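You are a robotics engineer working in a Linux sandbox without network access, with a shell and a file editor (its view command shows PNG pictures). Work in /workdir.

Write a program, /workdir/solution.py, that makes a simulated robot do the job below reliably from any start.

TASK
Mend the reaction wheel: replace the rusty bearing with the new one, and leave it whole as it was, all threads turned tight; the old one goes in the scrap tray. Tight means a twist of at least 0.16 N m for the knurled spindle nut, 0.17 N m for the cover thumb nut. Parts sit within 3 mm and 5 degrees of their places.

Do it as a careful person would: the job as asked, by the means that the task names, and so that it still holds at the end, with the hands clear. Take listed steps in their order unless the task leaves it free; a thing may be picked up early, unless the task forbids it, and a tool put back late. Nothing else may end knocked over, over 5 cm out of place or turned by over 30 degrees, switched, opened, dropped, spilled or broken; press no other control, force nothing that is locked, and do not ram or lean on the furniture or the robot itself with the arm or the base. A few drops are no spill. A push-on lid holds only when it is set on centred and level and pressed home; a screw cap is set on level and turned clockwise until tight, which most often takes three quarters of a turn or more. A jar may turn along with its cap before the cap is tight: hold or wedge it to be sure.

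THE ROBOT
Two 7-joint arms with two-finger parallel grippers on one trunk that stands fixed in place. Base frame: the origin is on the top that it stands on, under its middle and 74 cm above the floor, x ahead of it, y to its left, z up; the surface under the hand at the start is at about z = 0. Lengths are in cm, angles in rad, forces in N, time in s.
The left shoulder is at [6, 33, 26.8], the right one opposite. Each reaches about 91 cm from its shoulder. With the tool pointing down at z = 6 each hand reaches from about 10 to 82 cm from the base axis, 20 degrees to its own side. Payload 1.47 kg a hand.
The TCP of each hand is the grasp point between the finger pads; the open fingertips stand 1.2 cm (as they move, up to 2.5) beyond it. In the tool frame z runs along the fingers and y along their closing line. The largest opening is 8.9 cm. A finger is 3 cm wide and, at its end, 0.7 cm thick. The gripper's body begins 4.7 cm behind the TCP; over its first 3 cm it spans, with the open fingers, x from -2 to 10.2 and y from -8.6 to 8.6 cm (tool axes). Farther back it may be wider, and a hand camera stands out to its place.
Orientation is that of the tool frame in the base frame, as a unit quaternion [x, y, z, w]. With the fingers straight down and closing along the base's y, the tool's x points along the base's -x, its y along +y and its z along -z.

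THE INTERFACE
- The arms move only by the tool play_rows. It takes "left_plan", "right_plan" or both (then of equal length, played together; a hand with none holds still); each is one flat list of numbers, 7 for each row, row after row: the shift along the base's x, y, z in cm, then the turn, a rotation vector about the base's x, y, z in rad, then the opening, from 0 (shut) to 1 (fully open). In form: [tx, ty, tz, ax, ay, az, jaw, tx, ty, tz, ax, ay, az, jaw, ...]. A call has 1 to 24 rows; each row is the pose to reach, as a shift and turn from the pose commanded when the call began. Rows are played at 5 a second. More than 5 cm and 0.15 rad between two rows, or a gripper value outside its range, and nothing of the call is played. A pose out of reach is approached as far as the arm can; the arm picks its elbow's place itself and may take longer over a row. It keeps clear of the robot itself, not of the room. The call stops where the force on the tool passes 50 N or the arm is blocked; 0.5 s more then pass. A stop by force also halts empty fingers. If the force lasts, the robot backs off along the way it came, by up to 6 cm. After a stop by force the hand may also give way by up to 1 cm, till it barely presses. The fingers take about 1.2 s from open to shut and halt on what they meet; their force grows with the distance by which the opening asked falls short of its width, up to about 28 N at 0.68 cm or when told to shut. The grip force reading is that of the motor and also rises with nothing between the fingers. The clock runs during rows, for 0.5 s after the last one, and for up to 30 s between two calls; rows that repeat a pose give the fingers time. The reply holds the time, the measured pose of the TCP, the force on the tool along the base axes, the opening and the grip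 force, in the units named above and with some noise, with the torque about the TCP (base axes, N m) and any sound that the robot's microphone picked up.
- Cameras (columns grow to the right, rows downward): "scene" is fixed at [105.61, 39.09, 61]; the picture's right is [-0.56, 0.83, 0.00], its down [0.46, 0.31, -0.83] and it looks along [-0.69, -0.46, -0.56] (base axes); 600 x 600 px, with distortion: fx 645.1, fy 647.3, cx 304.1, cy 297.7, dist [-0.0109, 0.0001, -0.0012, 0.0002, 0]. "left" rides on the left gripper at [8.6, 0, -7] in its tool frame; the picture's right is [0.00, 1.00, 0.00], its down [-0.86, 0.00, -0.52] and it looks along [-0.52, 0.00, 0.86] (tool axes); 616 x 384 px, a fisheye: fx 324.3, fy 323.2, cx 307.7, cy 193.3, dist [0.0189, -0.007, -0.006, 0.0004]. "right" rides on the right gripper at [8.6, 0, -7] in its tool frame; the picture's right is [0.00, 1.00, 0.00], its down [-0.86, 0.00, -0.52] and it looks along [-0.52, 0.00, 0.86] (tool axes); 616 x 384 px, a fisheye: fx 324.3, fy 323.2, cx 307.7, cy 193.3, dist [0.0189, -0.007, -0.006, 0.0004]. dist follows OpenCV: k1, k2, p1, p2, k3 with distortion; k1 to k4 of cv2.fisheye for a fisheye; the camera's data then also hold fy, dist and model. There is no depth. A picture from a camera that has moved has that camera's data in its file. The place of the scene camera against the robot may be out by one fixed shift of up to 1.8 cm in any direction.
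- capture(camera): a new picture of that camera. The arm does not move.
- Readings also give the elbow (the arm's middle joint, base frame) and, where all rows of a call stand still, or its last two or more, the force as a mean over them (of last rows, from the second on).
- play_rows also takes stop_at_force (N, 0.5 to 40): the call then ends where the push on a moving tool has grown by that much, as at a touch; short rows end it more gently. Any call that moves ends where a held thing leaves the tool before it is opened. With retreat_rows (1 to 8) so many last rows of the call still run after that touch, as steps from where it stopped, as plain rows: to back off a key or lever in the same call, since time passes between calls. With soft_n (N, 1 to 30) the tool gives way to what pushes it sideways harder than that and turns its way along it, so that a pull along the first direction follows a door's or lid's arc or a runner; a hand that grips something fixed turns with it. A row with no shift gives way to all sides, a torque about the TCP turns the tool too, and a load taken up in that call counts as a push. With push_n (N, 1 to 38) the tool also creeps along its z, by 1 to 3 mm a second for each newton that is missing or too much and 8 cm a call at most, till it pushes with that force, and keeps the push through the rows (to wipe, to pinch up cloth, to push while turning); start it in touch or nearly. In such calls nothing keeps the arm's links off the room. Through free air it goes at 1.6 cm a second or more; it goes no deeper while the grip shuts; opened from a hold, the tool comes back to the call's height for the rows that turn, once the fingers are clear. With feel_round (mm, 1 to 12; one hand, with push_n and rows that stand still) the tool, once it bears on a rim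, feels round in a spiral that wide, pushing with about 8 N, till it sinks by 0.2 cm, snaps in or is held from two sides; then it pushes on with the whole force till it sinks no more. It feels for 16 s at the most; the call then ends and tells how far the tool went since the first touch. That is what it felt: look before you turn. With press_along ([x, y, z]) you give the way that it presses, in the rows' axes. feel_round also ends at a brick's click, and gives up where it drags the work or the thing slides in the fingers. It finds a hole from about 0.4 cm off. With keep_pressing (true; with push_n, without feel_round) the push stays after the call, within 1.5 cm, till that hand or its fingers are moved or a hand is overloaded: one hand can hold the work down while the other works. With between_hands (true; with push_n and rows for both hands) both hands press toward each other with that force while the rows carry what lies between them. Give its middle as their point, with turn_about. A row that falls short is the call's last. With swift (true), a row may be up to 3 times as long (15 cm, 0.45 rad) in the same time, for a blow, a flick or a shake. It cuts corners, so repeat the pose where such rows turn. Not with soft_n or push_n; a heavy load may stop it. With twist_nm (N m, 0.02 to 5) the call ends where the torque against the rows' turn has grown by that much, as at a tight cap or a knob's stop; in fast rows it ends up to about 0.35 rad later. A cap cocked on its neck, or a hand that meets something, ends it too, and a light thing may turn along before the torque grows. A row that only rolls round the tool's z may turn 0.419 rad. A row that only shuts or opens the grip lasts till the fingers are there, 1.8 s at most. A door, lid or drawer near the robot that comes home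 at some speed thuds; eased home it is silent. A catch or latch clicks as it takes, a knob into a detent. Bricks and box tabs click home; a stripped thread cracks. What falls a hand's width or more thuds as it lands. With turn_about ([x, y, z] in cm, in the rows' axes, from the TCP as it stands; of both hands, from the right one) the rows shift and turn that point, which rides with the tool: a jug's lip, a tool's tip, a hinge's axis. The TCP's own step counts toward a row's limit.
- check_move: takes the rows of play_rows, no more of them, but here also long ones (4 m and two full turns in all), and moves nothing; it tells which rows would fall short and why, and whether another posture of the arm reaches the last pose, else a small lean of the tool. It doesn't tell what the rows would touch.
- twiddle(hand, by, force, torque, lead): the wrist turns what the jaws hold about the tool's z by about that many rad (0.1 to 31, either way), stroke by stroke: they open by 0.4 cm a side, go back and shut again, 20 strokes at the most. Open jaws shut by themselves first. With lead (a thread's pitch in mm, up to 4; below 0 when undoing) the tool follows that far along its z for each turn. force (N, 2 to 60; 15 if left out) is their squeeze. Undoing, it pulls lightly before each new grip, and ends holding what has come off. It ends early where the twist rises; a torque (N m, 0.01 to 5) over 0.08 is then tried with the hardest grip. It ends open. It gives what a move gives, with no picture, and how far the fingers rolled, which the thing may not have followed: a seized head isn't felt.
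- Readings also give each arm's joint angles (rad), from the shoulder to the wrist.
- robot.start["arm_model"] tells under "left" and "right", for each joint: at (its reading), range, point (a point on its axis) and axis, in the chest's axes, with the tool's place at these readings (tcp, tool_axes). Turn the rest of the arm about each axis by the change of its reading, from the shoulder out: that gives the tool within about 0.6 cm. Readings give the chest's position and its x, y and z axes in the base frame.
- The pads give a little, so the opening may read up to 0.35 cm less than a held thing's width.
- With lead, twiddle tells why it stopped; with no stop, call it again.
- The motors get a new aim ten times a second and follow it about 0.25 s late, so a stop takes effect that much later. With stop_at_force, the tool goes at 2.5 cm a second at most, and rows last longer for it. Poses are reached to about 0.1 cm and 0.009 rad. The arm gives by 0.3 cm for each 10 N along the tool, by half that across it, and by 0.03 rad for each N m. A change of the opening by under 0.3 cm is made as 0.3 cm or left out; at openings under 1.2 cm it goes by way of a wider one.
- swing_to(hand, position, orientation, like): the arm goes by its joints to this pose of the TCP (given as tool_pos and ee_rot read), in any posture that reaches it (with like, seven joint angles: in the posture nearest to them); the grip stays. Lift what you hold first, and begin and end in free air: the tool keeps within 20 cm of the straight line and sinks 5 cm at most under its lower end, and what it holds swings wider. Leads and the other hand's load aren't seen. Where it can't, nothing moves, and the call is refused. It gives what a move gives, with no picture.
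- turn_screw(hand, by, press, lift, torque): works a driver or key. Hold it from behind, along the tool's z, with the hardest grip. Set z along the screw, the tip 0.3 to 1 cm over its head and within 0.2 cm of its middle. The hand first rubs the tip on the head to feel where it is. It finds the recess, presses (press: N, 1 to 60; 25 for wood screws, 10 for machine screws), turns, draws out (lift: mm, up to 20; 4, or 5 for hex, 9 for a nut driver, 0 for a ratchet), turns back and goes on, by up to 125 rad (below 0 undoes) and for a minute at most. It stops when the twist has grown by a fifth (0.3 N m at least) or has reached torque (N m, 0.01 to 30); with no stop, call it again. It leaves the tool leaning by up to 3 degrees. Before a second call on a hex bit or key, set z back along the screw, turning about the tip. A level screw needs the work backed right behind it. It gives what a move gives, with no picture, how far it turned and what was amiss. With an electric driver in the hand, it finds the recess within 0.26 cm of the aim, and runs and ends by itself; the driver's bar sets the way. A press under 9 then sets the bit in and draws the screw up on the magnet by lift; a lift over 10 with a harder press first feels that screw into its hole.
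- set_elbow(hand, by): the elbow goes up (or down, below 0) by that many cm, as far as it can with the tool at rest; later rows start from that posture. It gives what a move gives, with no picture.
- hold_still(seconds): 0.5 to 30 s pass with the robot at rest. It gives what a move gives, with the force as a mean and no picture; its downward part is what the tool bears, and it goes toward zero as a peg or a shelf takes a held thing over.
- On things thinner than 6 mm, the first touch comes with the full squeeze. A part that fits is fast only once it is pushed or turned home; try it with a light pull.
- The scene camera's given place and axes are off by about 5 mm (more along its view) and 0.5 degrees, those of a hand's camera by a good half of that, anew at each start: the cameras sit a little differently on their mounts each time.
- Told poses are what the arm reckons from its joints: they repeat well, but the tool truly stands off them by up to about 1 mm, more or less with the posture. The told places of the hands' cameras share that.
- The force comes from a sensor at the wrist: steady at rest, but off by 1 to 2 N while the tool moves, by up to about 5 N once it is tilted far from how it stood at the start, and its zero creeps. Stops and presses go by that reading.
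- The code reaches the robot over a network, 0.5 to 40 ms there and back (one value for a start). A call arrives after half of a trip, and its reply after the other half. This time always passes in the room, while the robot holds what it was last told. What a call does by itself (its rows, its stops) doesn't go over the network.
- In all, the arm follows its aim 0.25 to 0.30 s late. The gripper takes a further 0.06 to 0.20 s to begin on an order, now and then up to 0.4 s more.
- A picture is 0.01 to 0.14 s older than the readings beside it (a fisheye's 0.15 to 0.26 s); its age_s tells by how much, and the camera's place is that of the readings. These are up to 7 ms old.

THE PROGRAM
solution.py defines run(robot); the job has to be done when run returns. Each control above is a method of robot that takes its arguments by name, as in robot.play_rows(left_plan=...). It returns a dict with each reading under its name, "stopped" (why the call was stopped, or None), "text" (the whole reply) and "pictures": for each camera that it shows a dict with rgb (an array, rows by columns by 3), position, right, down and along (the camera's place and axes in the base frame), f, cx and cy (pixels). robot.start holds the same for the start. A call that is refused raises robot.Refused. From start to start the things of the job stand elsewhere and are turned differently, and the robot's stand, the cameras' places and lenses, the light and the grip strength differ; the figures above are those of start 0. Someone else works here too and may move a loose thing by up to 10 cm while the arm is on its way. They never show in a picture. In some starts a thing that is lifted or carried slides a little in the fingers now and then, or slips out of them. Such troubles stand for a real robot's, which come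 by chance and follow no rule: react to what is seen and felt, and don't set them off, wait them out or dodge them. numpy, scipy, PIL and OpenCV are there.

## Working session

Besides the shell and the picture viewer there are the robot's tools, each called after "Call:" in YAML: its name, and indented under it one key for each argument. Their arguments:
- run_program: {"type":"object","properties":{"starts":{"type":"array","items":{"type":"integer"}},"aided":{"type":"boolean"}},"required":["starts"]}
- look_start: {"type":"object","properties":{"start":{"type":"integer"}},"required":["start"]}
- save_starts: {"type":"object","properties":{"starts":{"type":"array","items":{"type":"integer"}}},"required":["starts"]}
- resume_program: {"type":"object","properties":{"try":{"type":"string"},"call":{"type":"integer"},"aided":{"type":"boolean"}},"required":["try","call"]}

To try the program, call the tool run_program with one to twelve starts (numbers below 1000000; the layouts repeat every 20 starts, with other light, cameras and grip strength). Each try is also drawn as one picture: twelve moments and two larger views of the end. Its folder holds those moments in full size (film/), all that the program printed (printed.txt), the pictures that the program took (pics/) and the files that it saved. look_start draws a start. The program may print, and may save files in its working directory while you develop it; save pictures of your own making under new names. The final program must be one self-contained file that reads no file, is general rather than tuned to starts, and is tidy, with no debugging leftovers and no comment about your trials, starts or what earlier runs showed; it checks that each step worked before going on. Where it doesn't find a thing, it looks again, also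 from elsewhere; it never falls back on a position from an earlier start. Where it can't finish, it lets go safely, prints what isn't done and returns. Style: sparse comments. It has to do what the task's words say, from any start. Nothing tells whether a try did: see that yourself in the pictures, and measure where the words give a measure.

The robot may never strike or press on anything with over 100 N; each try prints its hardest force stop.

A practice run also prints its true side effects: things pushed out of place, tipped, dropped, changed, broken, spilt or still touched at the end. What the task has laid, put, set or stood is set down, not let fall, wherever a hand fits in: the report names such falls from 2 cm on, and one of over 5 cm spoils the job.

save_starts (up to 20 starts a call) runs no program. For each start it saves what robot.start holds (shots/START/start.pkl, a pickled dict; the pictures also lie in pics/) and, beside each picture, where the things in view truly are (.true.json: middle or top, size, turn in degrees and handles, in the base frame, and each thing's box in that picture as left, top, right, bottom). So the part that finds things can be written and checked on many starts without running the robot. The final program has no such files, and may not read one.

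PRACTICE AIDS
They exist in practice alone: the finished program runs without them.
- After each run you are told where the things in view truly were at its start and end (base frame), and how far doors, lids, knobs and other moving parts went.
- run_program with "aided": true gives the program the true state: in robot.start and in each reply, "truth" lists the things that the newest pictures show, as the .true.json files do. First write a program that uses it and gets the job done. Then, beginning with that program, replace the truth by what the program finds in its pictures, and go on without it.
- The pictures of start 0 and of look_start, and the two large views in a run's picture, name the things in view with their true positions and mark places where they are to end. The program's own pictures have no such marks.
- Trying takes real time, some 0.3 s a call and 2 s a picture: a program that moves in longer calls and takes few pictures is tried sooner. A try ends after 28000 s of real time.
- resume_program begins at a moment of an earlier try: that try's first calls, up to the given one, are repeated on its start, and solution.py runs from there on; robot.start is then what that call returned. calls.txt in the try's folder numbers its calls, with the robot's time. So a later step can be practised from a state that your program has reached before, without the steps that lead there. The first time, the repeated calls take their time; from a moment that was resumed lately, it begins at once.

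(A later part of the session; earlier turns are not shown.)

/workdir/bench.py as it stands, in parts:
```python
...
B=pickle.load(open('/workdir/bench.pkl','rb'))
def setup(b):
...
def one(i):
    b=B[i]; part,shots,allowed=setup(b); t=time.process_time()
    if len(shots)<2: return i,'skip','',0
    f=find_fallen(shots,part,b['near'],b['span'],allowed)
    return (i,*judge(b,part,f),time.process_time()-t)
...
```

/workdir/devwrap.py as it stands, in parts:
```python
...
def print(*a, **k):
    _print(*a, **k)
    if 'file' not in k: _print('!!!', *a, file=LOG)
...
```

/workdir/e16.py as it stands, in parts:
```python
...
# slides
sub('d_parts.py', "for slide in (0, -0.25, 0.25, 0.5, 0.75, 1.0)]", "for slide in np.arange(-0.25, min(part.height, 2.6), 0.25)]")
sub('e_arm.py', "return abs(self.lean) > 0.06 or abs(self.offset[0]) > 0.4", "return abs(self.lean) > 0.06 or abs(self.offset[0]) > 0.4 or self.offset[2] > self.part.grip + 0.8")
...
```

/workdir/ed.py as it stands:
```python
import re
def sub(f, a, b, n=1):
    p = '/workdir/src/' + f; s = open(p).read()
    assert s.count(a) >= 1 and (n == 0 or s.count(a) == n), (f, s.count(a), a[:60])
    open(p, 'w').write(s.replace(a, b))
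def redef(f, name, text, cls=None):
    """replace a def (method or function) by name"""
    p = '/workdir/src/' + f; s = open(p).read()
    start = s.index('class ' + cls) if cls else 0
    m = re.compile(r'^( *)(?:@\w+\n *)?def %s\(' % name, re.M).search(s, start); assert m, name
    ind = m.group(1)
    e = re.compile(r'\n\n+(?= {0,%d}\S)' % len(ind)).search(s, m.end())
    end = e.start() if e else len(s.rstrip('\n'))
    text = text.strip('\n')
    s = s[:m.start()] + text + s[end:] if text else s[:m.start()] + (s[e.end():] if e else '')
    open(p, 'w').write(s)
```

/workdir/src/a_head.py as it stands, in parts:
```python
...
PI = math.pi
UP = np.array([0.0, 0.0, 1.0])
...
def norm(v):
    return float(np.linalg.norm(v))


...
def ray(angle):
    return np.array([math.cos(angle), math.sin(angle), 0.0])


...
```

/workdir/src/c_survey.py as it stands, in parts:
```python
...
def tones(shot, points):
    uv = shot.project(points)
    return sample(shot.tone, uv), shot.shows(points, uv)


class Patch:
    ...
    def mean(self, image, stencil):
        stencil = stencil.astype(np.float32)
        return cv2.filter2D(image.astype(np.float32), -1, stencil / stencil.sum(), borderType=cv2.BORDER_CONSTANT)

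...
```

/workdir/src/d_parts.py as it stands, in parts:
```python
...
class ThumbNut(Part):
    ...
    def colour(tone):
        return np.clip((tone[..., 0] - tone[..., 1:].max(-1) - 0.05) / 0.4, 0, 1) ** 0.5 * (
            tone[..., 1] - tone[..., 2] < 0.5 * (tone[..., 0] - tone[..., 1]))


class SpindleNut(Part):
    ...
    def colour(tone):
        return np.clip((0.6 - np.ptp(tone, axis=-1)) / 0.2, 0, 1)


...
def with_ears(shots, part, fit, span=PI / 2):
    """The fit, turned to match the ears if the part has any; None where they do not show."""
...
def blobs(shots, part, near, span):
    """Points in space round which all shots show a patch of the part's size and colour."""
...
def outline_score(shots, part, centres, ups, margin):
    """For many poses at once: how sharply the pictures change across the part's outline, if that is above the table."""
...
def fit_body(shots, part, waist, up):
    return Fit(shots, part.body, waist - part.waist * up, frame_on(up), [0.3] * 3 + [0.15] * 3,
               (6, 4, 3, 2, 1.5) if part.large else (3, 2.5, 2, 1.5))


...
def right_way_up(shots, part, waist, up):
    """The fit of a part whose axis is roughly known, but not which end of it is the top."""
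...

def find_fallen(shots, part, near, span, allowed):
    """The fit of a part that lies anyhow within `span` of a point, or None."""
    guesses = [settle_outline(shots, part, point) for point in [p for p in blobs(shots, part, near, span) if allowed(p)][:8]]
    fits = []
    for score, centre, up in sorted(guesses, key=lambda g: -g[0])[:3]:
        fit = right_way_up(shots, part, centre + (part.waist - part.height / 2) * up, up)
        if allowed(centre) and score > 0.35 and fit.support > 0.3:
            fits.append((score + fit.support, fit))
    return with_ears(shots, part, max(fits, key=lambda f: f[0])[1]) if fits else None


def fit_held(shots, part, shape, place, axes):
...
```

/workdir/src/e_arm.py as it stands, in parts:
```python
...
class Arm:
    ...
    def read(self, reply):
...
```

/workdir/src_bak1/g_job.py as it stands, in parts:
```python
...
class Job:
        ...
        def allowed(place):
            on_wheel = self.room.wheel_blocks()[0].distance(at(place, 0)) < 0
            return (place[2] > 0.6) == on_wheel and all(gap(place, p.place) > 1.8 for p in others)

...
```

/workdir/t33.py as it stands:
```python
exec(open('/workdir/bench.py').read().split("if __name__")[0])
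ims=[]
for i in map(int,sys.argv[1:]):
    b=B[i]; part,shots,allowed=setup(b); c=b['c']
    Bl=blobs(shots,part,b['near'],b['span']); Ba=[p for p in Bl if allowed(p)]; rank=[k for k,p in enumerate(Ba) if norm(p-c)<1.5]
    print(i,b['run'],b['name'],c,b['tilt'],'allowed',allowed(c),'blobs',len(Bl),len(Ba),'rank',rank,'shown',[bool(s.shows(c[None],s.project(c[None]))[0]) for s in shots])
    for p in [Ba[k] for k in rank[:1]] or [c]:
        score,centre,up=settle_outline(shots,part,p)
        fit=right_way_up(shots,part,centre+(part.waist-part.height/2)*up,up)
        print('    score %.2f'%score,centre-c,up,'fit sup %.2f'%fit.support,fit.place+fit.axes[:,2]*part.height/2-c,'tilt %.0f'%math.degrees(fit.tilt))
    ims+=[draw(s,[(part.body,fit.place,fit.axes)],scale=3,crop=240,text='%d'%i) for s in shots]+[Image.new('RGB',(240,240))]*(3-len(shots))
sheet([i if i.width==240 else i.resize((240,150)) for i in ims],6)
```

View /workdir/v/a.png

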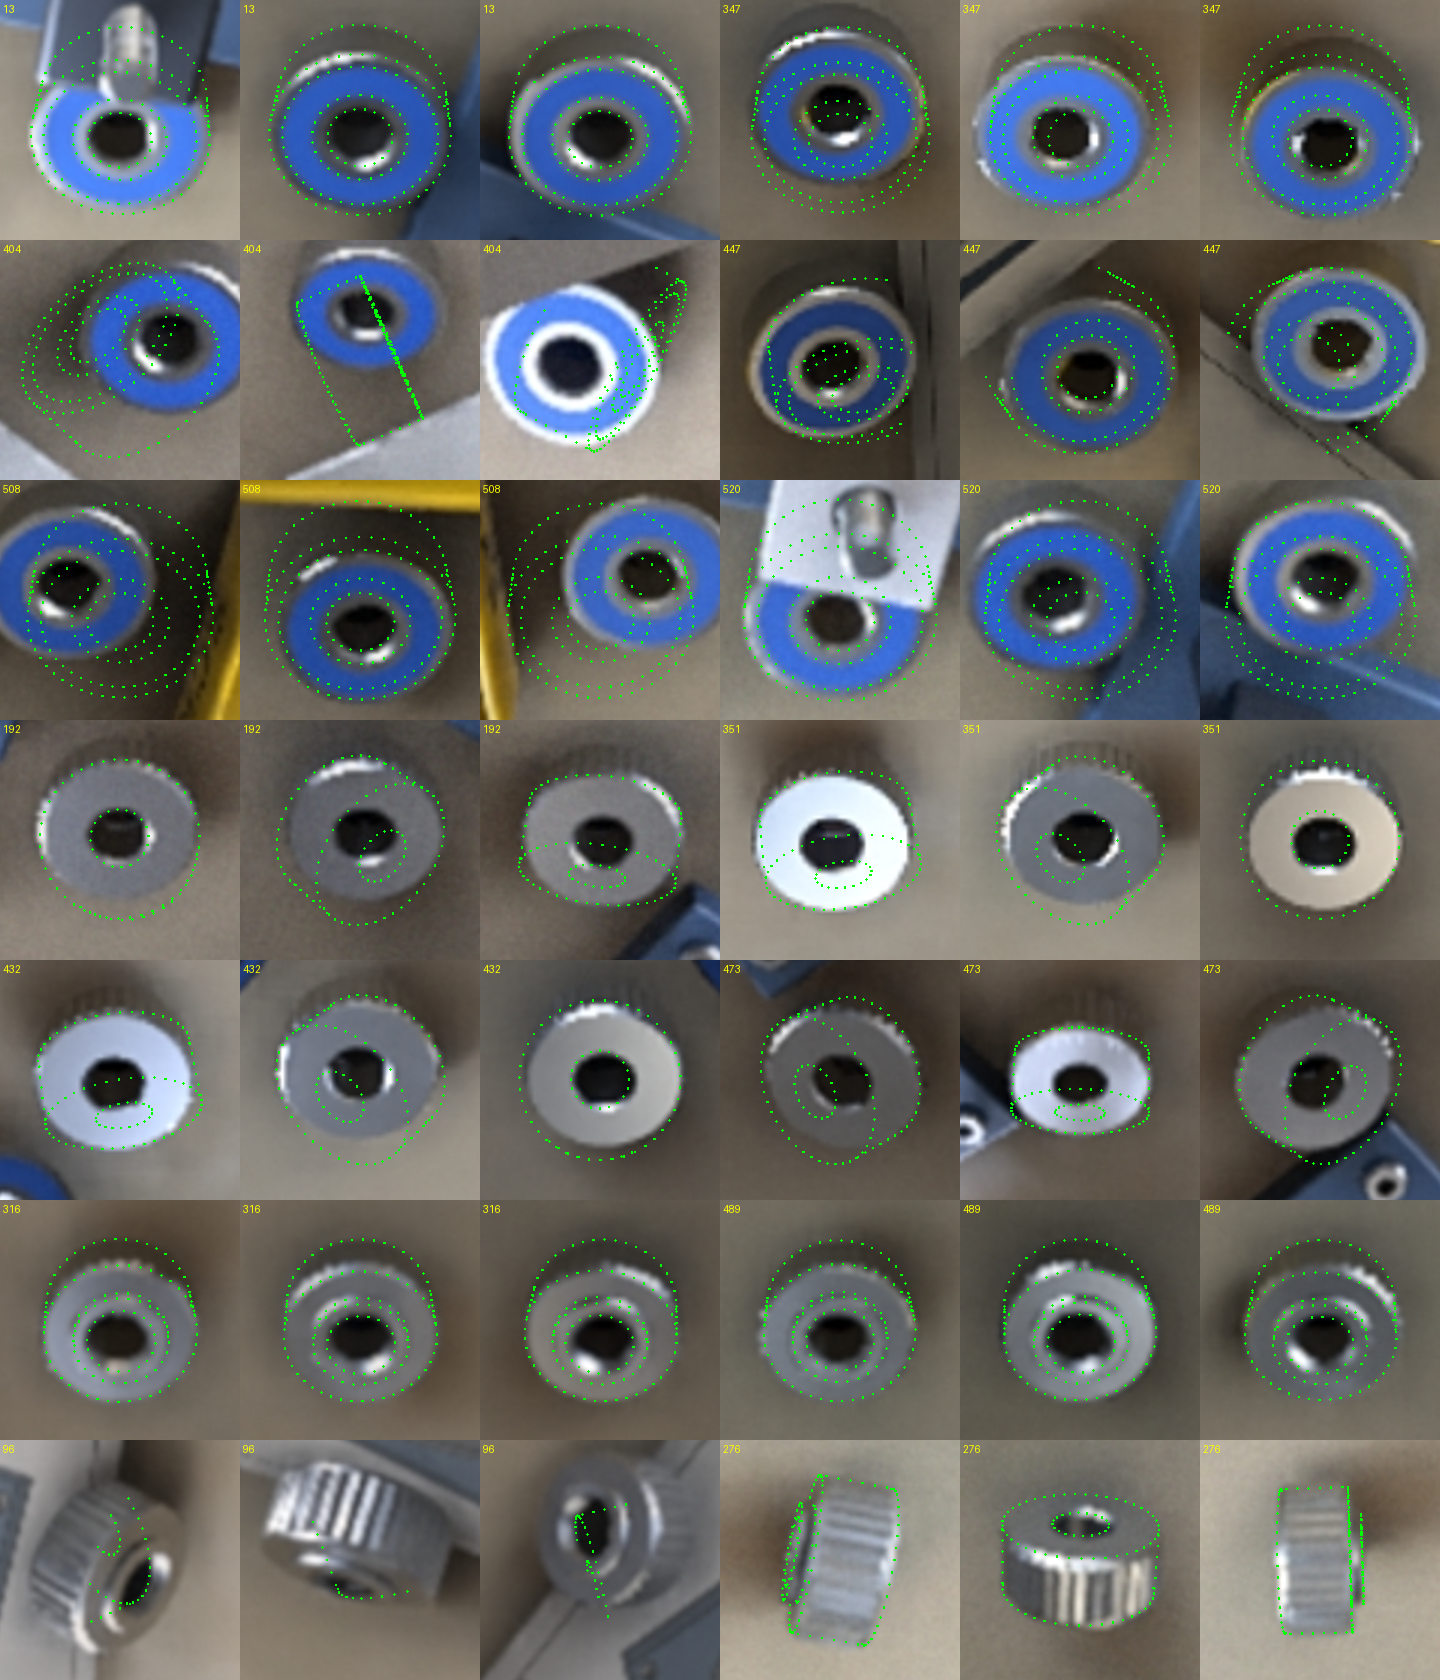

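```bash
cd /workdir; cat > e19.py <<'E'
from ed import *
redef('d_parts.py','settle_outline','''
def bore_score(shots, part, centres, ups):
    """For many poses at once: how well the end that faces each camera shows a dark bore in a ring of the part's colour."""
    angles = np.arange(8) * PI / 4
    across = np.cross(ups, (0.6, 0.8, 0.0))
    across /= np.linalg.norm(across, axis=1, keepdims=True)
    spokes = part.radius * (np.cos(angles)[:, None] * across[:, None] + np.sin(angles)[:, None] * np.cross(ups, across)[:, None])
    total, count = 0.0, 2.0
    for shot in shots:
        sight = shot.eye - centres.mean(0)
        facing = ups @ sight / norm(sight)
        middles = (centres + np.sign(facing)[:, None] * part.height / 2 * ups)[:, None]
        (bore, seen), (ring, _) = (tones(shot, middles + share * spokes) for share in (0.22, 0.68))
        darker = 1 - np.exp(-np.maximum((ring - bore).max(-1), 0) / 0.6)
        total = total + np.minimum(np.abs(facing) / 0.7, 1) * (darker * part.colour(ring) * seen).sum(1)
        count = count + seen.sum(1)
    return total / count


def likeness(shots, part, centres, ups, margin=0.13):
    score = outline_score(shots, part, centres, ups, margin)
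    return score if part.large else score + BORE * bore_score(shots, part, centres, ups)


def settle_outline(shots, part, centre):
    """Narrows a cloud of poses round a point down to the best one: (score, centre, up)."""
    chance = np.random.default_rng(0)
    size = min(part.radius, 4.0)
    centres, ups = np.tile(centre, (30, 1)), UP * (part.large) * np.ones((30, 1))
    for spread in (0.4, 0.25, 0.15, 0.09, 0.06, 0.04):
        count = 40 if spread == 0.4 else 20
        centres = np.repeat(centres, count, 0) + chance.normal(0, 0.7 * spread * size, (30 * count, 3))
        ups = np.repeat(ups, count, 0) + chance.normal(0, 1.2 * spread, centres.shape)
        ups /= np.linalg.norm(ups, axis=1, keepdims=True)
        score = likeness(shots, part, centres, ups, max(0.8 * spread * size, 0.13))
        best = np.argsort(-score)[:30]
        centres, ups = centres[best], ups[best]
    return score[best[0]], centres[0], ups[0]
''')
sub('d_parts.py','def bore_score(','BORE = 0.7\n\n\ndef bore_score(')
E
python3 e19.py; timeout 500 python3 t33.py 13 347 404 447 508 520 192 351 432 473 316 489 96 276 314 428 317 379 381 408 411 492 510 541 | grep -v allowed
```

```text
    score 1.18 [-0.029 -0.028 -0.1  ] [-0.02   0.017 -1.   ] fit sup 0.51 [-0.035 -0.04   0.075] tilt 178
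    score 1.11 [-0.172 -0.258 -0.47 ] [ 0.    -0.011 -1.   ] fit sup 0.61 [-0.202 -0.234 -0.356] tilt 177
    score 1.23 [ 0.103  0.159 -0.036] [ 0.046  0.045 -0.998] fit sup 0.60 [0.026 0.16  0.049] tilt 2
    score 1.24 [-0.042 -0.136 -0.082] [ 0.016 -0.034 -0.999] fit sup 0.72 [-0.044 -0.134 -0.016] tilt 180
    score 1.22 [ 0.067 -0.091 -0.095] [ 0.032 -0.019 -0.999] fit sup 0.68 [ 0.089 -0.068  0.033] tilt 179
    score 1.11 [ 0.061 -0.074 -0.027] [0.036 0.064 0.997] fit sup 0.47 [ 0.015 -0.067  0.054] tilt 3
    score 1.13 [ 0.091  0.086 -0.058] [0.071 0.013 0.997] fit sup 0.51 [ 0.063  0.103 -0.108] tilt 6
    score 1.18 [-0.03  -0.297 -0.133] [-0.011 -0.036 -0.999] fit sup 0.63 [-0.04  -0.312 -0.377] tilt 4
    score 1.18 [-0.011 -0.034 -0.035] [0.043 0.212 0.976] fit sup 0.61 [-0.034  0.003 -0.061] tilt 1
    score 1.19 [-0.058  0.144 -0.008] [ 0.118 -0.095  0.989] fit sup 0.58 [-0.042  0.129 -0.034] tilt 3
    score 1.21 [ 0.138  0.002 -0.216] [0.004 0.002 1.   ] fit sup 0.46 [ 0.145  0.041 -0.022] tilt 178
    score 1.16 [-0.038  0.087 -0.198] [ 0.027 -0.02   0.999] fit sup 0.61 [-0.048  0.133 -0.235] tilt 4
    score 0.86 [ 0.005 -0.016  0.051] [ 0.452 -0.577 -0.68 ] fit sup 0.46 [ 0.135 -0.12  -0.062] tilt 53
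    score 0.54 [ 0.179 -0.038  0.06 ] [-0.97   0.213 -0.113] fit sup 0.35 [-0.068  0.015 -0.017] tilt 83
    score 1.14 [ 0.208 -0.103  0.002] [ 0.05  -0.617 -0.786] fit sup 0.50 [ 0.235 -0.03  -0.036] tilt 40
    score 1.00 [-0.027  0.035 -0.075] [ 0.696 -0.185 -0.694] fit sup 0.50 [-0.088 -0.019 -0.012] tilt 130
    score 0.65 [0.283 0.274 0.211] [-0.71  -0.496 -0.5  ] fit sup 0.20 [0.162 0.108 0.176] tilt 60
    score 0.67 [ 0.086 -0.78   0.418] [-0.22  -0.214  0.952] fit sup 0.16 [ 0.072 -0.753  0.398] tilt 3
    score 0.57 [-0.279 -1.351 -0.512] [-0.162  0.263  0.951] fit sup 0.18 [-0.266 -1.385 -0.602] tilt 20
    score 0.53 [-0.637  0.453 -0.416] [-0.365  0.294  0.883] fit sup 0.20 [-0.628  0.472 -0.512] tilt 25
    score 0.70 [-0.71  -0.826  0.828] [ 0.405 -0.347 -0.846] fit sup 0.18 [-0.544 -0.901  0.79 ] tilt 34
    score 0.67 [0.023 0.346 0.342] [-0.41  -0.647 -0.643] fit sup 0.20 [-0.066  0.28   0.16 ] tilt 4
    score 0.92 [-0.066 -0.185  0.148] [ 0.131 -0.531 -0.837] fit sup 0.55 [-0.019 -0.025  0.033] tilt 131
    score 0.87 [-0.037 -0.009 -0.032] [-0.13  -0.01  -0.992] fit sup 0.41 [-0.032  0.04   0.034] tilt 175
```

```bash
cd /workdir; cat > e20.py <<'E'
from ed import *
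redef('d_parts.py','bore_score','''
def inside_score(shots, part, centres, ups):
    """For many poses at once: how well the near end shows a dark bore, and the flank streaks along the axis."""
    total, count = 0.0, 0.3
    for shot in shots:
        sight = shot.eye - centres.mean(0)
        facing = ups @ sight / norm(sight)
        side = np.cross(ups, sight)
        side /= np.linalg.norm(side, axis=1, keepdims=True)
        frames = part.radius * np.stack([np.cross(side, ups), side], 1)
        spokes, arc = (np.c_[np.cos(a), np.sin(a)] @ frames for a in (np.arange(8) * PI / 4, np.linspace(-0.9, 0.9, 14)))
        ends = (centres + np.sign(facing)[:, None] * part.height / 2 * ups)[:, None]
        (bore, seen), (ring, _) = (tones(shot, ends + share * spokes) for share in (0.22, 0.68))
        darker = (1 - np.exp(-np.maximum((ring - bore).max(-1), 0) / 0.6)) * part.colour(ring)
        upper, lower = (tones(shot, (centres + (part.waist - part.height / 2 + by) * ups)[:, None] + arc)[0] for by in (0.4, -0.4))
        around, along = np.abs(np.diff(upper + lower, axis=1)).mean((1, 2)) / 2, np.abs(upper - lower).mean((1, 2))
        streaks = np.maximum(around - 0.7 * along, 0) / (around + 0.04)
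        bore_share = np.minimum(np.abs(facing) / 0.7, 1)
        flank_share = np.clip((0.85 - np.abs(facing)) / 0.3, 0, 1)
        total = total + seen.mean(1) * (bore_share * darker.mean(1) + FLANK * flank_share * streaks)
        count = count + seen.mean(1)
    return total / count
''')
sub('d_parts.py','BORE * bore_score','BORE * inside_score')
sub('d_parts.py','BORE = 0.7','BORE, FLANK = 0.7, 1.0')
E
python3 e20.py; timeout 500 python3 t33.py 276 317 379 381 408 411 492 377 382 433 523 96 510 541 | grep -v allowed
```

```text
    score 0.74 [-0.071 -0.093  0.143] [ 0.991 -0.137  0.006] fit sup 0.44 [-0.048 -0.025  0.052] tilt 91
    score 0.80 [0.151 0.074 0.09 ] [-0.142 -0.989  0.051] fit sup 0.41 [0.123 0.134 0.074] tilt 91
    score 0.72 [-0.389 -0.812 -0.116] [ 0.194  0.394 -0.898] fit sup 0.15 [-0.387 -0.831 -0.284] tilt 2
    score 0.63 [ 0.118 -1.102 -0.222] [-0.168  0.441 -0.882] fit sup 0.19 [ 0.157 -1.015 -0.392] tilt 2
    score 0.61 [-0.668  0.389 -0.463] [-0.329  0.371  0.868] fit sup 0.21 [-0.636  0.455 -0.53 ] tilt 31
    score 0.71 [-0.714 -0.858  0.493] [ 0.275 -0.259 -0.926] fit sup 0.16 [-0.651 -0.927  0.31 ] tilt 4
    score 0.66 [0.079 0.391 0.329] [-0.393 -0.645 -0.655] fit sup 0.19 [-0.016  0.3    0.143] tilt 2
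    score 0.65 [-1.126 -0.94  -0.321] [-0.371 -0.002  0.929] fit sup 0.20 [-1.13  -0.858 -0.376] tilt 23
    score 0.70 [-0.319 -0.594  0.453] [-0.06   0.631 -0.773] fit sup 0.26 [-0.348 -0.38   0.218] tilt 5
    score 0.67 [-0.336 -0.769  0.703] [-0.2    0.912 -0.357] fit sup 0.21 [-0.309 -0.65   0.572] tilt 3
    score 0.90 [ 0.078  0.073 -0.038] [ 0.999 -0.042  0.02 ] fit sup 0.43 [ 0.047  0.002 -0.049] tilt 91
    score 0.86 [-1.051 -0.956 -0.011] [-0.995 -0.005  0.1  ] fit sup 0.16 [-1.15  -0.963 -0.052] tilt 2
    score 0.91 [-0.047 -0.195 -0.04 ] [-0.029  0.765  0.643] fit sup 0.54 [-0.018 -0.02   0.044] tilt 130
    score 0.88 [-0.029  0.023 -0.127] [0.042 0.002 0.999] fit sup 0.43 [-0.061  0.05   0.025] tilt 177
```

View /workdir/v/a.png

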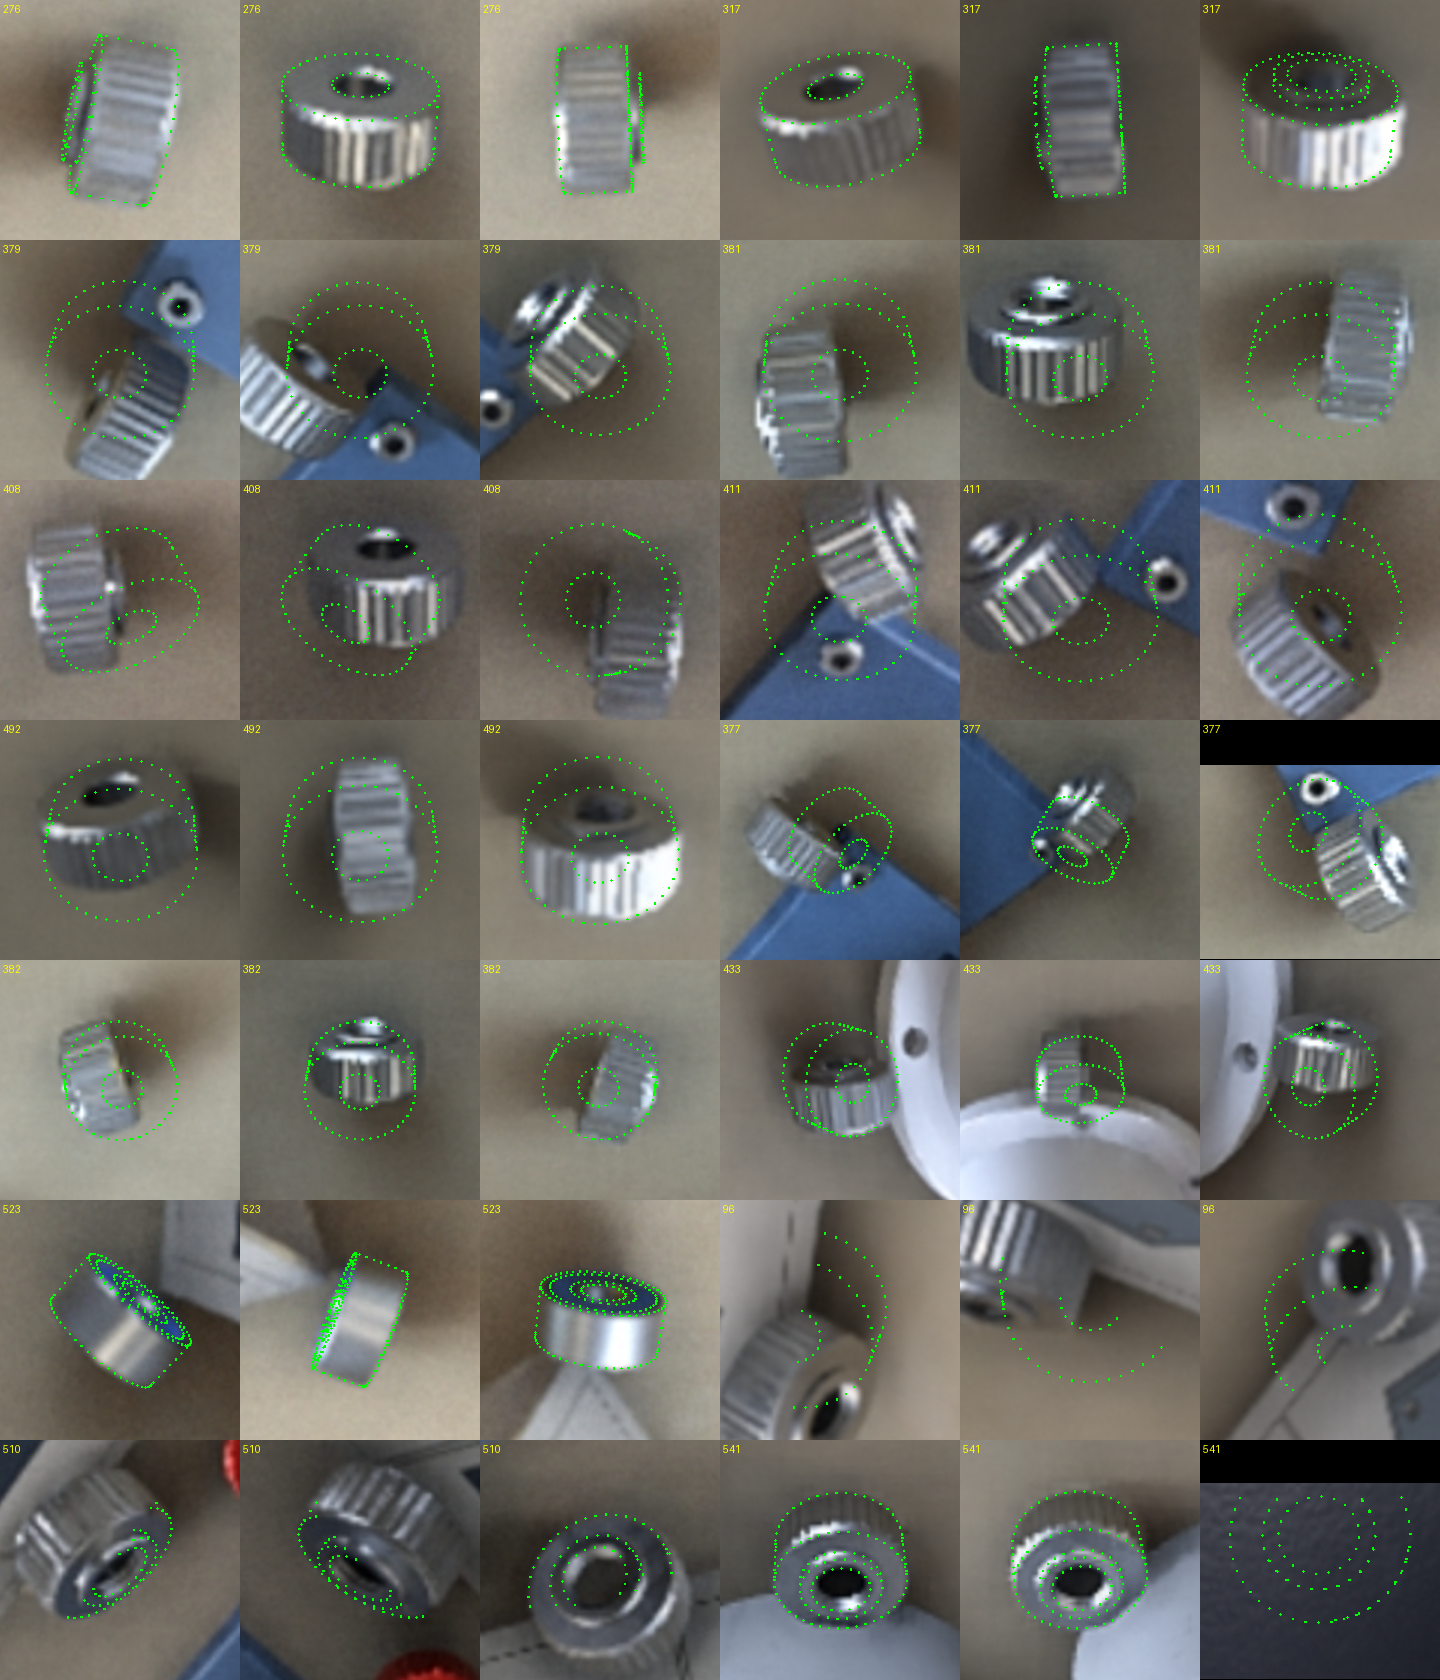

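```bash
cd /workdir; cat > e21.py <<'E'
from ed import *
redef('d_parts.py','settle_outline','''
def settle_outline(shots, part, centre):
    """Narrows clouds of poses round a point, one for each way to lie, down to the best pose: (score, centre, up)."""
    chance, size = np.random.default_rng(0), min(part.radius, 4.0)
    ups = np.array([UP] + [ray(angle) for angle in np.arange(4) * PI / 4] * (not part.large))[:, None]
    centres, kept = centre + 0 * ups, 30 if part.large else 8
    for spread in (0.4, 0.25, 0.15, 0.09, 0.06, 0.04):
        centres, ups = (np.repeat(cloud, 20 if spread < 0.4 else 40 * kept, 1) for cloud in (centres, ups))
        centres += chance.normal(0, 0.7 * spread * size, ups.shape)
        ups += chance.normal(0, (1.2 if part.large else UPS) * spread, ups.shape)
        ups /= np.linalg.norm(ups, axis=-1, keepdims=True)
        score = likeness(shots, part, centres.reshape(-1, 3), ups.reshape(-1, 3), max(0.8 * spread * size, 0.13)).reshape(len(ups), -1)
        best = np.arange(len(ups))[:, None], np.argsort(-score)[:, :kept]
        score, centres, ups = score[best], centres[best], ups[best]
    best = score[:, 0].argmax(), 0
    return score[best], centres[best], ups[best]
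''')
sub('d_parts.py','BORE, FLANK = 0.7, 1.0','BORE, FLANK, UPS = 0.7, 1.5, 0.7')
E
python3 e21.py; time timeout 500 python3 t33.py 276 317 379 381 408 411 492 377 382 433 523 96 510 541 314 428| grep -v allowed
```

```text
    score 0.82 [-0.027 -0.111  0.14 ] [ 0.986 -0.165  0.012] fit sup 0.44 [-0.049 -0.027  0.035] tilt 91
    score 0.77 [0.179 0.007 0.087] [0.13  0.99  0.056] fit sup 0.41 [0.143 0.133 0.087] tilt 92
    score 0.77 [-0.512 -0.638 -0.359] [-0.192 -0.391  0.9  ] fit sup 0.16 [-0.534 -0.728 -0.307] tilt 25
    score 0.93 [-0.032 -0.227 -0.019] [ 0.62   0.784 -0.036] fit sup 0.41 [ 0.147 -0.006 -0.075] tilt 92
    score 0.94 [-0.08  -0.013 -0.073] [ 0.987  0.152 -0.051] fit sup 0.37 [0.007 0.048 0.026] tilt 93
    score 1.04 [-0.165  0.009  0.191] [ 0.929  0.369 -0.002] fit sup 0.39 [0.062 0.113 0.1  ] tilt 88
    score 0.88 [-0.143  0.084  0.129] [0.185 0.976 0.114] fit sup 0.42 [-0.064  0.225  0.091] tilt 95
    score 0.71 [-1.121 -0.826 -0.395] [-0.419 -0.048  0.907] fit sup 0.19 [-1.084 -0.807 -0.387] tilt 26
    score 0.72 [-0.326 -0.518  0.367] [-0.03   0.722 -0.691] fit sup 0.24 [-0.361 -0.406  0.085] tilt 1
    score 0.68 [-1.292 -0.622 -0.444] [-0.266  0.027  0.964] fit sup 0.19 [-1.326 -0.664 -0.637] tilt 15
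    score 1.06 [0.045 0.023 0.152] [ 0.993 -0.033  0.115] fit sup 0.41 [ 0.048 -0.001 -0.045] tilt 91
    score 0.94 [-1.001 -0.909 -0.185] [-0.982 -0.071  0.174] fit sup 0.16 [-0.972 -0.955 -0.073] tilt 79
    score 0.81 [ 0.929 -0.483 -0.16 ] [0.304 0.942 0.145] fit sup 0.25 [ 0.956 -0.466 -0.204] tilt 80
    score 0.87 [-0.004 -0.062 -0.071] [0.076 0.109 0.991] fit sup 0.43 [-0.054  0.045  0.033] tilt 177
    score 1.14 [ 0.242 -0.067  0.01 ] [-0.07   0.6    0.797] fit sup 0.49 [ 0.237 -0.028 -0.031] tilt 40
    score 1.03 [-0.012  0.006  0.137] [-0.736  0.147  0.661] fit sup 0.50 [-0.086 -0.016 -0.009] tilt 50
real	0m12.938s
user	0m12.851s
sys	0m0.081s
```

```bash
cd /workdir; time timeout 575 python3 bench.py "b['name'] in ('spindle nut','new bearing','rusty bearing') and (i%2==0 or b['tilt']%180>5)"
```

```text
('new bearing', 0) 20/20 4.3s 
('new bearing', 2) 18/18 3.6s 
('new bearing', 3) 5/6 3.7s 524 t90 z1.6 none 
('rusty bearing', 0) 5/5 4.0s 
('rusty bearing', 2) 3/4 3.5s 288 t174 z3.5 none 
('rusty bearing', 3) 1/1 4.0s 
('spindle nut', 0) 40/43 4.2s 96 t121 z1.5 none  | 276 t90 z1.4 none  | 379 t90 z1.4 none 
('spindle nut', 2) 25/32 3.7s 352 t180 z1.1 none  | 377 t90 z1.4 none  | 382 t90 z1.4 none  | 433 t90 z1.4 none  | 509 t129 z1.5 none  | 525 t90 z1.7 false e9.5,0.3 t90 s0.32 | 540 t180 z0.8 none 
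('spindle nut', 3) 3/11 3.9s 318 t90 z1.4 none  | 378 t90 z1.4 none  | 383 t90 z1.4 none  | 410 t90 z1.4 none  | 434 t90 z1.4 false e40.8,0.3 t90 s0.66 | 493 t90 z1.4 none  | 526 t90 z1.7 false e9.3,0.2 t90 s0.41 | 542 t180 z0.8 none 
real	4m50.152s
user	9m17.795s
sys	0m1.874s
```

```bash
cd /workdir; cat > t34.py <<'E'
exec(open('/workdir/bench.py').read().split("if __name__")[0])
import multiprocessing as mp
def feats(i):
    b=B[i]; part,shots,allowed=setup(b); out=[]
    if len(shots)<2: return i,out
    P=[p for p in blobs(shots,part,b['near'],max(b['span'],9)) if allowed(p)][:12]
    for r,p in enumerate(P):
        score,centre,up=settle_outline(shots,part,p)
        if not allowed(centre): continue
        fit=fit_body(shots,part,centre+(part.waist-part.height/2)*up,up)
        out.append((r,score,fit.support,norm(centre-b['c']),centre))
    return i,out
sel=[i for i,b in enumerate(B) if eval(sys.argv[1])]
with mp.Pool(2) as P: R=P.map(feats,sel,2)
pickle.dump(R,open('/tmp/feats.pkl','wb'))
for i,o in R:
    T=[x for x in o if x[3]<1.6]; F=[x for x in o if x[3]>=3]
    f=lambda L: '-' if not L else 'r%d %.2f/%.2f e%.1f'%max(L,key=lambda x:x[1]+x[2])[:4]
    print(i,B[i]['name'][:5],'sp%d t%d'%(B[i]['span'],B[i]['tilt']),'| true',f(T),'| false',f(F))
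E
time timeout 575 python3 t34.py "b['name'] in ('spindle nut',) and (i%5==0 or b['tilt']%180>5)"
```

```text
29 spind sp16 t164 | true r1 1.44/0.68 e0.1 | false r8 0.99/0.21 e18.9
30 spind sp2 t164 | true r1 1.46/0.67 e0.3 | false r2 1.11/0.15 e3.1
70 spind sp16 t0 | true r1 1.18/0.65 e0.3 | false r10 0.83/0.21 e12.8
80 spind sp16 t126 | true r1 1.27/0.60 e0.2 | false r4 1.12/0.13 e7.5
81 spind sp2 t126 | true r0 1.42/0.48 e0.2 | false r7 0.84/0.18 e6.7
95 spind sp28 t121 | true r10 0.85/0.46 e0.5 | false r9 1.11/0.19 e22.1
96 spind sp2 t121 | true r2 0.89/0.31 e0.1 | false r4 0.86/0.13 e9.9
105 spind sp16 t0 | true r0 1.16/0.63 e0.1 | false r10 0.80/0.18 e18.5
113 spind sp16 t90 | true r6 0.89/0.38 e0.1 | false r9 0.81/0.19 e21.1
114 spind sp2 t90 | true r5 1.10/0.42 e0.1 | false r4 0.84/0.15 e10.0
115 spind sp16 t90 | true r8 1.09/0.43 e0.1 | false r7 1.21/0.22 e13.8
116 spind sp2 t90 | true r10 1.17/0.44 e0.1 | false r9 0.85/0.14 e10.2
140 spind sp2 t180 | true r0 1.13/0.62 e0.2 | false r9 0.71/0.11 e7.0
141 spind sp2 t90 | true r0 1.10/0.44 e0.1 | false r6 0.64/0.16 e6.6
165 spind sp28 t0 | true r4 0.86/0.67 e0.3 | false r5 1.04/0.19 e47.9
200 spind sp2 t0 | true r0 1.31/0.52 e0.1 | false r6 0.83/0.13 e9.0
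215 spind sp16 t0 | true r0 1.38/0.64 e0.1 | false r7 0.98/0.13 e3.8
217 spind sp16 t90 | true r0 0.96/0.54 e0.1 | false r2 0.88/0.12 e12.6
218 spind sp2 t90 | true r6 1.12/0.45 e0.1 | false r2 0.72/0.26 e8.8
225 spind sp2 t90 | true r11 1.06/0.41 e0.1 | false r4 0.76/0.09 e9.8
235 spind sp2 t0 | true r3 1.19/0.66 e0.1 | false r9 0.86/0.15 e9.8
250 spind sp2 t0 | true r0 1.28/0.60 e0.1 | false r5 0.99/0.12 e3.9
265 spind sp16 t0 | true r0 1.14/0.58 e0.1 | false r5 0.73/0.17 e17.3
273 spind sp16 t90 | true r4 0.84/0.30 e0.2 | false r11 1.05/0.21 e11.0
274 spind sp28 t90 | true r7 0.96/0.28 e0.2 | false r10 0.80/0.14 e9.6
275 spind sp2 t90 | true r0 1.24/0.30 e0.3 | false r5 0.92/0.14 e9.7
276 spind sp2 t90 | true - | false r11 0.79/0.10 e9.0
285 spind sp2 t0 | true r2 1.08/0.58 e0.1 | false r8 0.87/0.15 e12.8
315 spind sp16 t180 | true r5 1.21/0.66 e0.2 | false r10 0.71/0.10 e16.3
317 spind sp2 t90 | true r4 0.80/0.32 e0.3 | false r11 0.79/0.12 e11.5
318 spind sp28 t90 | true r2 0.64/0.39 e0.2 | false r4 0.99/0.15 e34.9
335 spind sp16 t180 | true r0 1.23/0.70 e0.2 | false r9 0.92/0.23 e24.4
337 spind sp2 t90 | true r1 1.13/0.42 e0.2 | false r6 0.72/0.06 e6.8
350 spind sp16 t0 | true r6 1.17/0.73 e0.4 | false r7 0.84/0.15 e23.8
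375 spind sp16 t0 | true r1 1.08/0.60 e0.2 | false r11 0.97/0.21 e9.7
377 spind sp16 t90 | true r11 0.86/0.41 e0.3 | false r5 0.71/0.09 e18.9
378 spind sp28 t90 | true r2 0.61/0.19 e1.6 | false r3 1.03/0.22 e11.4
379 spind sp2 t90 | true r9 0.74/0.23 e0.4 | false r1 1.01/0.13 e8.3
380 spind sp2 t90 | true r1 1.34/0.50 e0.2 | false r3 0.84/0.10 e7.7
381 spind sp2 t90 | true r4 0.93/0.39 e0.2 | false r2 0.85/0.18 e7.6
382 spind sp16 t90 | true r1 0.73/0.17 e0.9 | false r7 1.04/0.21 e15.4
383 spind sp28 t90 | true r1 0.67/0.18 e0.7 | false r5 0.89/0.27 e14.1
405 spind sp16 t180 | true r0 1.25/0.64 e0.2 | false r7 1.26/0.28 e18.8
407 spind sp2 t90 | true r4 1.21/0.46 e0.1 | false r9 0.83/0.15 e8.4
408 spind sp2 t90 | true r0 0.95/0.39 e0.1 | false r7 0.89/0.12 e9.2
409 spind sp16 t90 | true r0 0.96/0.40 e0.2 | false r6 0.99/0.12 e16.3
410 spind sp28 t90 | true r0 0.67/0.21 e0.7 | false r6 0.94/0.22 e24.4
411 spind sp2 t90 | true r0 1.05/0.35 e0.2 | false r4 0.85/0.09 e10.8
430 spind sp2 t0 | true r4 1.19/0.61 e0.0 | false r3 0.89/0.10 e3.7
433 spind sp16 t90 | true r0 0.68/0.19 e1.5 | false r10 0.96/0.13 e21.7
434 spind sp28 t90 | true r4 0.65/0.21 e1.4 | false r0 1.08/0.54 e40.4
450 spind sp16 t137 | true r0 1.09/0.58 e0.2 | false r10 1.10/0.16 e8.4
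451 spind sp2 t137 | true r5 1.30/0.55 e0.3 | false r3 0.94/0.11 e7.6
470 spind sp16 t0 | true r1 1.22/0.61 e0.1 | false r8 1.00/0.21 e11.6
475 spind sp2 t0 | true r4 1.24/0.63 e0.1 | false r6 0.79/0.11 e10.7
490 spind sp16 t180 | true r0 1.21/0.58 e0.2 | false r7 1.04/0.13 e8.2
492 spind sp2 t90 | true r5 0.88/0.36 e0.2 | false r6 0.87/0.10 e10.1
493 spind sp28 t90 | true r0 0.70/0.37 e0.2 | false r4 0.93/0.17 e34.2
494 spind sp2 t90 | true r0 0.89/0.39 e0.2 | false r8 0.83/0.18 e11.8
509 spind sp16 t129 | true r0 0.90/0.69 e0.2 | false r10 1.12/0.19 e16.4
510 spind sp2 t129 | true r2 0.91/0.68 e0.2 | false r10 1.02/0.13 e6.2
511 spind sp28 t129 | true r2 0.85/0.42 e1.2 | false r0 0.84/0.16 e12.6
525 spind sp16 t90 | true - | false r2 1.11/0.32 e9.5
526 spind sp28 t90 | true - | false r5 1.06/0.41 e9.2
540 spind sp16 t180 | true r6 0.80/0.47 e0.1 | false r8 0.92/0.23 e8.7
real	3m34.043s
user	6m58.426s
sys	0m1.461s
```

```bash
cd /workdir; cat > e22.py <<'E'
from ed import *
redef('d_parts.py','settle_outline','''
def likely_poses(shots, part, centre):
    """Narrows clouds of poses round a point, one for each way to lie, down to a (score, waist, up) each."""
    chance, size = np.random.default_rng(0), min(part.radius, 4.0)
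    ups = np.array([UP] + [ray(angle) for angle in np.arange(4) * PI / 4] * (not part.large))[:, None]
    centres, kept = centre + 0 * ups, 30 if part.large else 8
    for spread in (0.4, 0.25, 0.15, 0.09, 0.06, 0.04):
        centres, ups = (np.repeat(cloud, 20 if spread < 0.4 else 40 * kept, 1) for cloud in (centres, ups))
        centres += chance.normal(0, 0.7 * spread * size, ups.shape)
        ups += chance.normal(0, (1.2 if part.large else 0.7) * spread, ups.shape)
        ups /= np.linalg.norm(ups, axis=-1, keepdims=True)
        poses = centres.reshape(-1, 3), ups.reshape(-1, 3)
        score = outline_score(shots, part, *poses, max(0.8 * spread * size, 0.13))
        score = (score if part.large else score + inside_score(shots, part, *poses)).reshape(len(ups), -1)
        best = np.arange(len(ups))[:, None], np.argsort(-score)[:, :kept]
        score, centres, ups = score[best], centres[best], ups[best]
    return zip(score[:, 0], (centres + (part.waist - part.height / 2) * ups)[:, 0], ups[:, 0])
''')
redef('d_parts.py','likeness','')
sub('d_parts.py','BORE, FLANK, UPS = 0.7, 1.5, 0.7\n\n\n','')
sub('d_parts.py','(bore_share * darker.mean(1) + FLANK * flank_share * streaks)','(0.7 * bore_share * darker.mean(1) + flank_share * streaks)')
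redef('d_parts.py','find_fallen','''
def find_fallen(shots, part, near, span, allowed):
    """The fit of a part that lies anyhow within `span` of a point, or None."""
    points = [point for point in blobs(shots, part, near, span) if allowed(point)][:10]
    guesses = [(score, waist, up) for point in points for score, waist, up in likely_poses(shots, part, point)
               if score > 0.35 and allowed(waist)]
    guesses.sort(key=lambda guess: -fit_body(shots, part, *guess[1:]).support - 0.2 * guess[0])
    fits = [(right_way_up(shots, part, waist, up), score) for score, waist, up in guesses[:3]]
    fit, _ = max(fits, key=lambda f: f[0].support + 0.3 * f[1], default=(None, 0))
    return with_ears(shots, part, fit) if fit and fit.support > 0.3 else None
''')
E
python3 e22.py; time timeout 575 python3 bench.py "b['name'] in ('spindle nut','new bearing','rusty bearing') and (i%4==0 or b['tilt']%180>5)"
```

```text
('new bearing', 0) 12/12 9.6s 
('new bearing', 2) 12/12 8.0s 
('new bearing', 3) 4/5 8.3s 524 t90 z1.6 false e14.7,5.2 t90 s0.30
('rusty bearing', 0) 2/2 9.6s 
('rusty bearing', 2) 2/3 8.7s 288 t174 z3.5 false e17.7,-0.6 t132 s0.45
('rusty bearing', 3) 1/1 8.5s 
('spindle nut', 0) 30/34 9.3s 96 t121 z1.5 wrong e0.2,-0.1 t54 s0.50 | 276 t90 z1.4 none  | 316 t180 z0.8 wrong e0.1,-0.1 t0 s0.64 | 379 t90 z1.4 none 
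('spindle nut', 2) 13/19 7.9s 273 t90 z1.4 false e10.6,6.9 t74 s0.39 | 352 t180 z1.1 none  | 377 t90 z1.4 none  | 382 t90 z1.4 none  | 433 t90 z1.4 none  | 525 t90 z1.7 false e9.5,0.3 t90 s0.32
('spindle nut', 3) 5/10 8.1s 378 t90 z1.4 false e9.6,1.5 t56 s0.39 | 383 t90 z1.4 false e12.2,4.3 t69 s0.30 | 410 t90 z1.4 none  | 434 t90 z1.4 false e38.5,3.2 t90 s0.41 | 526 t90 z1.7 false e9.3,0.2 t90 s0.43
real	7m25.064s
user	14m16.324s
sys	0m4.418s
```

```bash
cd /workdir; cat > e23.py <<'E'
from ed import *
redef('d_parts.py','likely_poses','''
def likeliest_pose(shots, part, centre):
    """Narrows clouds of poses round a point, one for each way to lie, down to the best: (score, waist, up)."""
    chance, size = np.random.default_rng(0), min(part.radius, 4.0)
    ups = np.array([UP] + [ray(angle) for angle in np.arange(4) * PI / 4] * (not part.large))[:, None]
    centres, kept = centre + 0 * ups, 30 if part.large else 8
    centres[1:, :, 2] = max(centre[2], part.radius)
    for spread in (0.4, 0.25, 0.15, 0.09, 0.06, 0.04):
        centres, ups = (np.repeat(cloud, 20 if spread < 0.4 else 40 * kept, 1) for cloud in (centres, ups))
        centres += chance.normal(0, spread * size, ups.shape) * (XY, XY, 0.7)
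        ups += chance.normal(0, (1.2 if part.large else 0.7) * spread, ups.shape)
        ups /= np.linalg.norm(ups, axis=-1, keepdims=True)
        poses = centres.reshape(-1, 3), ups.reshape(-1, 3)
        score = outline_score(shots, part, *poses, max(0.8 * spread * size, 0.13))
        score = (score if part.large else score + inside_score(shots, part, *poses)).reshape(len(ups), -1)
        best = np.arange(len(ups))[:, None], np.argsort(-score)[:, :kept]
        score, centres, ups = score[best], centres[best], ups[best]
    best = score[:, 0].argmax(), 0
    return score[best], centres[best] + (part.waist - part.height / 2) * ups[best], ups[best]
''')
sub('d_parts.py','def likeliest_pose','XY = 0.9\n\n\ndef likeliest_pose')
sub('d_parts.py','''    guesses = [(score, waist, up) for point in points for score, waist, up in likely_poses(shots, part, point)
               if score > 0.35 and allowed(waist)]
''','''    guesses = [likeliest_pose(shots, part, point) for point in points]
    guesses = [(score, waist, up) for score, waist, up in guesses if score > 0.35 and allowed(waist)]
''')
E
python3 e23.py; time timeout 575 python3 bench.py "b['name'] in ('spindle nut','new bearing','rusty bearing') and (i%4==0 or b['tilt']%180>5)"
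```

```text
('new bearing', 0) 12/12 8.7s 
('new bearing', 2) 12/12 7.7s 
('new bearing', 3) 4/5 7.2s 524 t90 z1.6 none 
('rusty bearing', 0) 2/2 7.7s 
('rusty bearing', 2) 2/3 7.2s 288 t174 z3.5 none 
('rusty bearing', 3) 1/1 6.5s 
('spindle nut', 0) 30/34 8.4s 96 t121 z1.5 wrong e0.5,0.1 t74 s0.34 | 276 t90 z1.4 none  | 316 t180 z0.8 wrong e0.1,-0.1 t0 s0.63 | 379 t90 z1.4 none 
('spindle nut', 2) 14/19 7.2s 352 t180 z1.1 none  | 377 t90 z1.4 none  | 382 t90 z1.4 none  | 433 t90 z1.4 none  | 525 t90 z1.7 false e9.5,0.3 t90 s0.33
('spindle nut', 3) 5/10 7.3s 378 t90 z1.4 none  | 383 t90 z1.4 none  | 410 t90 z1.4 none  | 434 t90 z1.4 false e41.0,0.0 t90 s0.66 | 526 t90 z1.7 false e9.3,0.1 t90 s0.41
real	6m38.965s
user	12m51.462s
sys	0m4.133s
```

```bash
cd /workdir; cat > e24.py <<'E'
from ed import *
sub('d_parts.py','XY = 0.9\n\n\n','')
sub('d_parts.py','chance.normal(0, spread * size, ups.shape) * (XY, XY, 0.7)','chance.normal(0, 0.8 * spread * size, ups.shape)')
sub('d_parts.py','if allowed(point)][:10]','if allowed(point)][:8]')
E
python3 e24.py; time timeout 575 python3 bench.py "b['name'] in ('cover','flywheel') or (b['name']=='thumb nut' and (i%6==0 or b['tilt']%90>5))"
```

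```text
('cover', 0) 19/20 3.0s 227 t0 z1.7 none 
('cover', 2) 19/20 3.4s 226 t0 z1.7 none 
('flywheel', 0) 29/29 1.3s 
('flywheel', 2) 27/27 2.2s 
('flywheel', 3) 1/1 3.1s 
('thumb nut', 0) 27/29 4.5s 90 t90 z1.2 none  | 102 t180 z1.0 wrong e0.0,0.0 t0 s0.35
('thumb nut', 2) 26/27 4.4s 384 t90 z1.2 none 
('thumb nut', 3) 0/1 4.3s 280 t51 z1.1 none 
real	4m10.087s
user	8m5.859s
sys	0m1.804s
```

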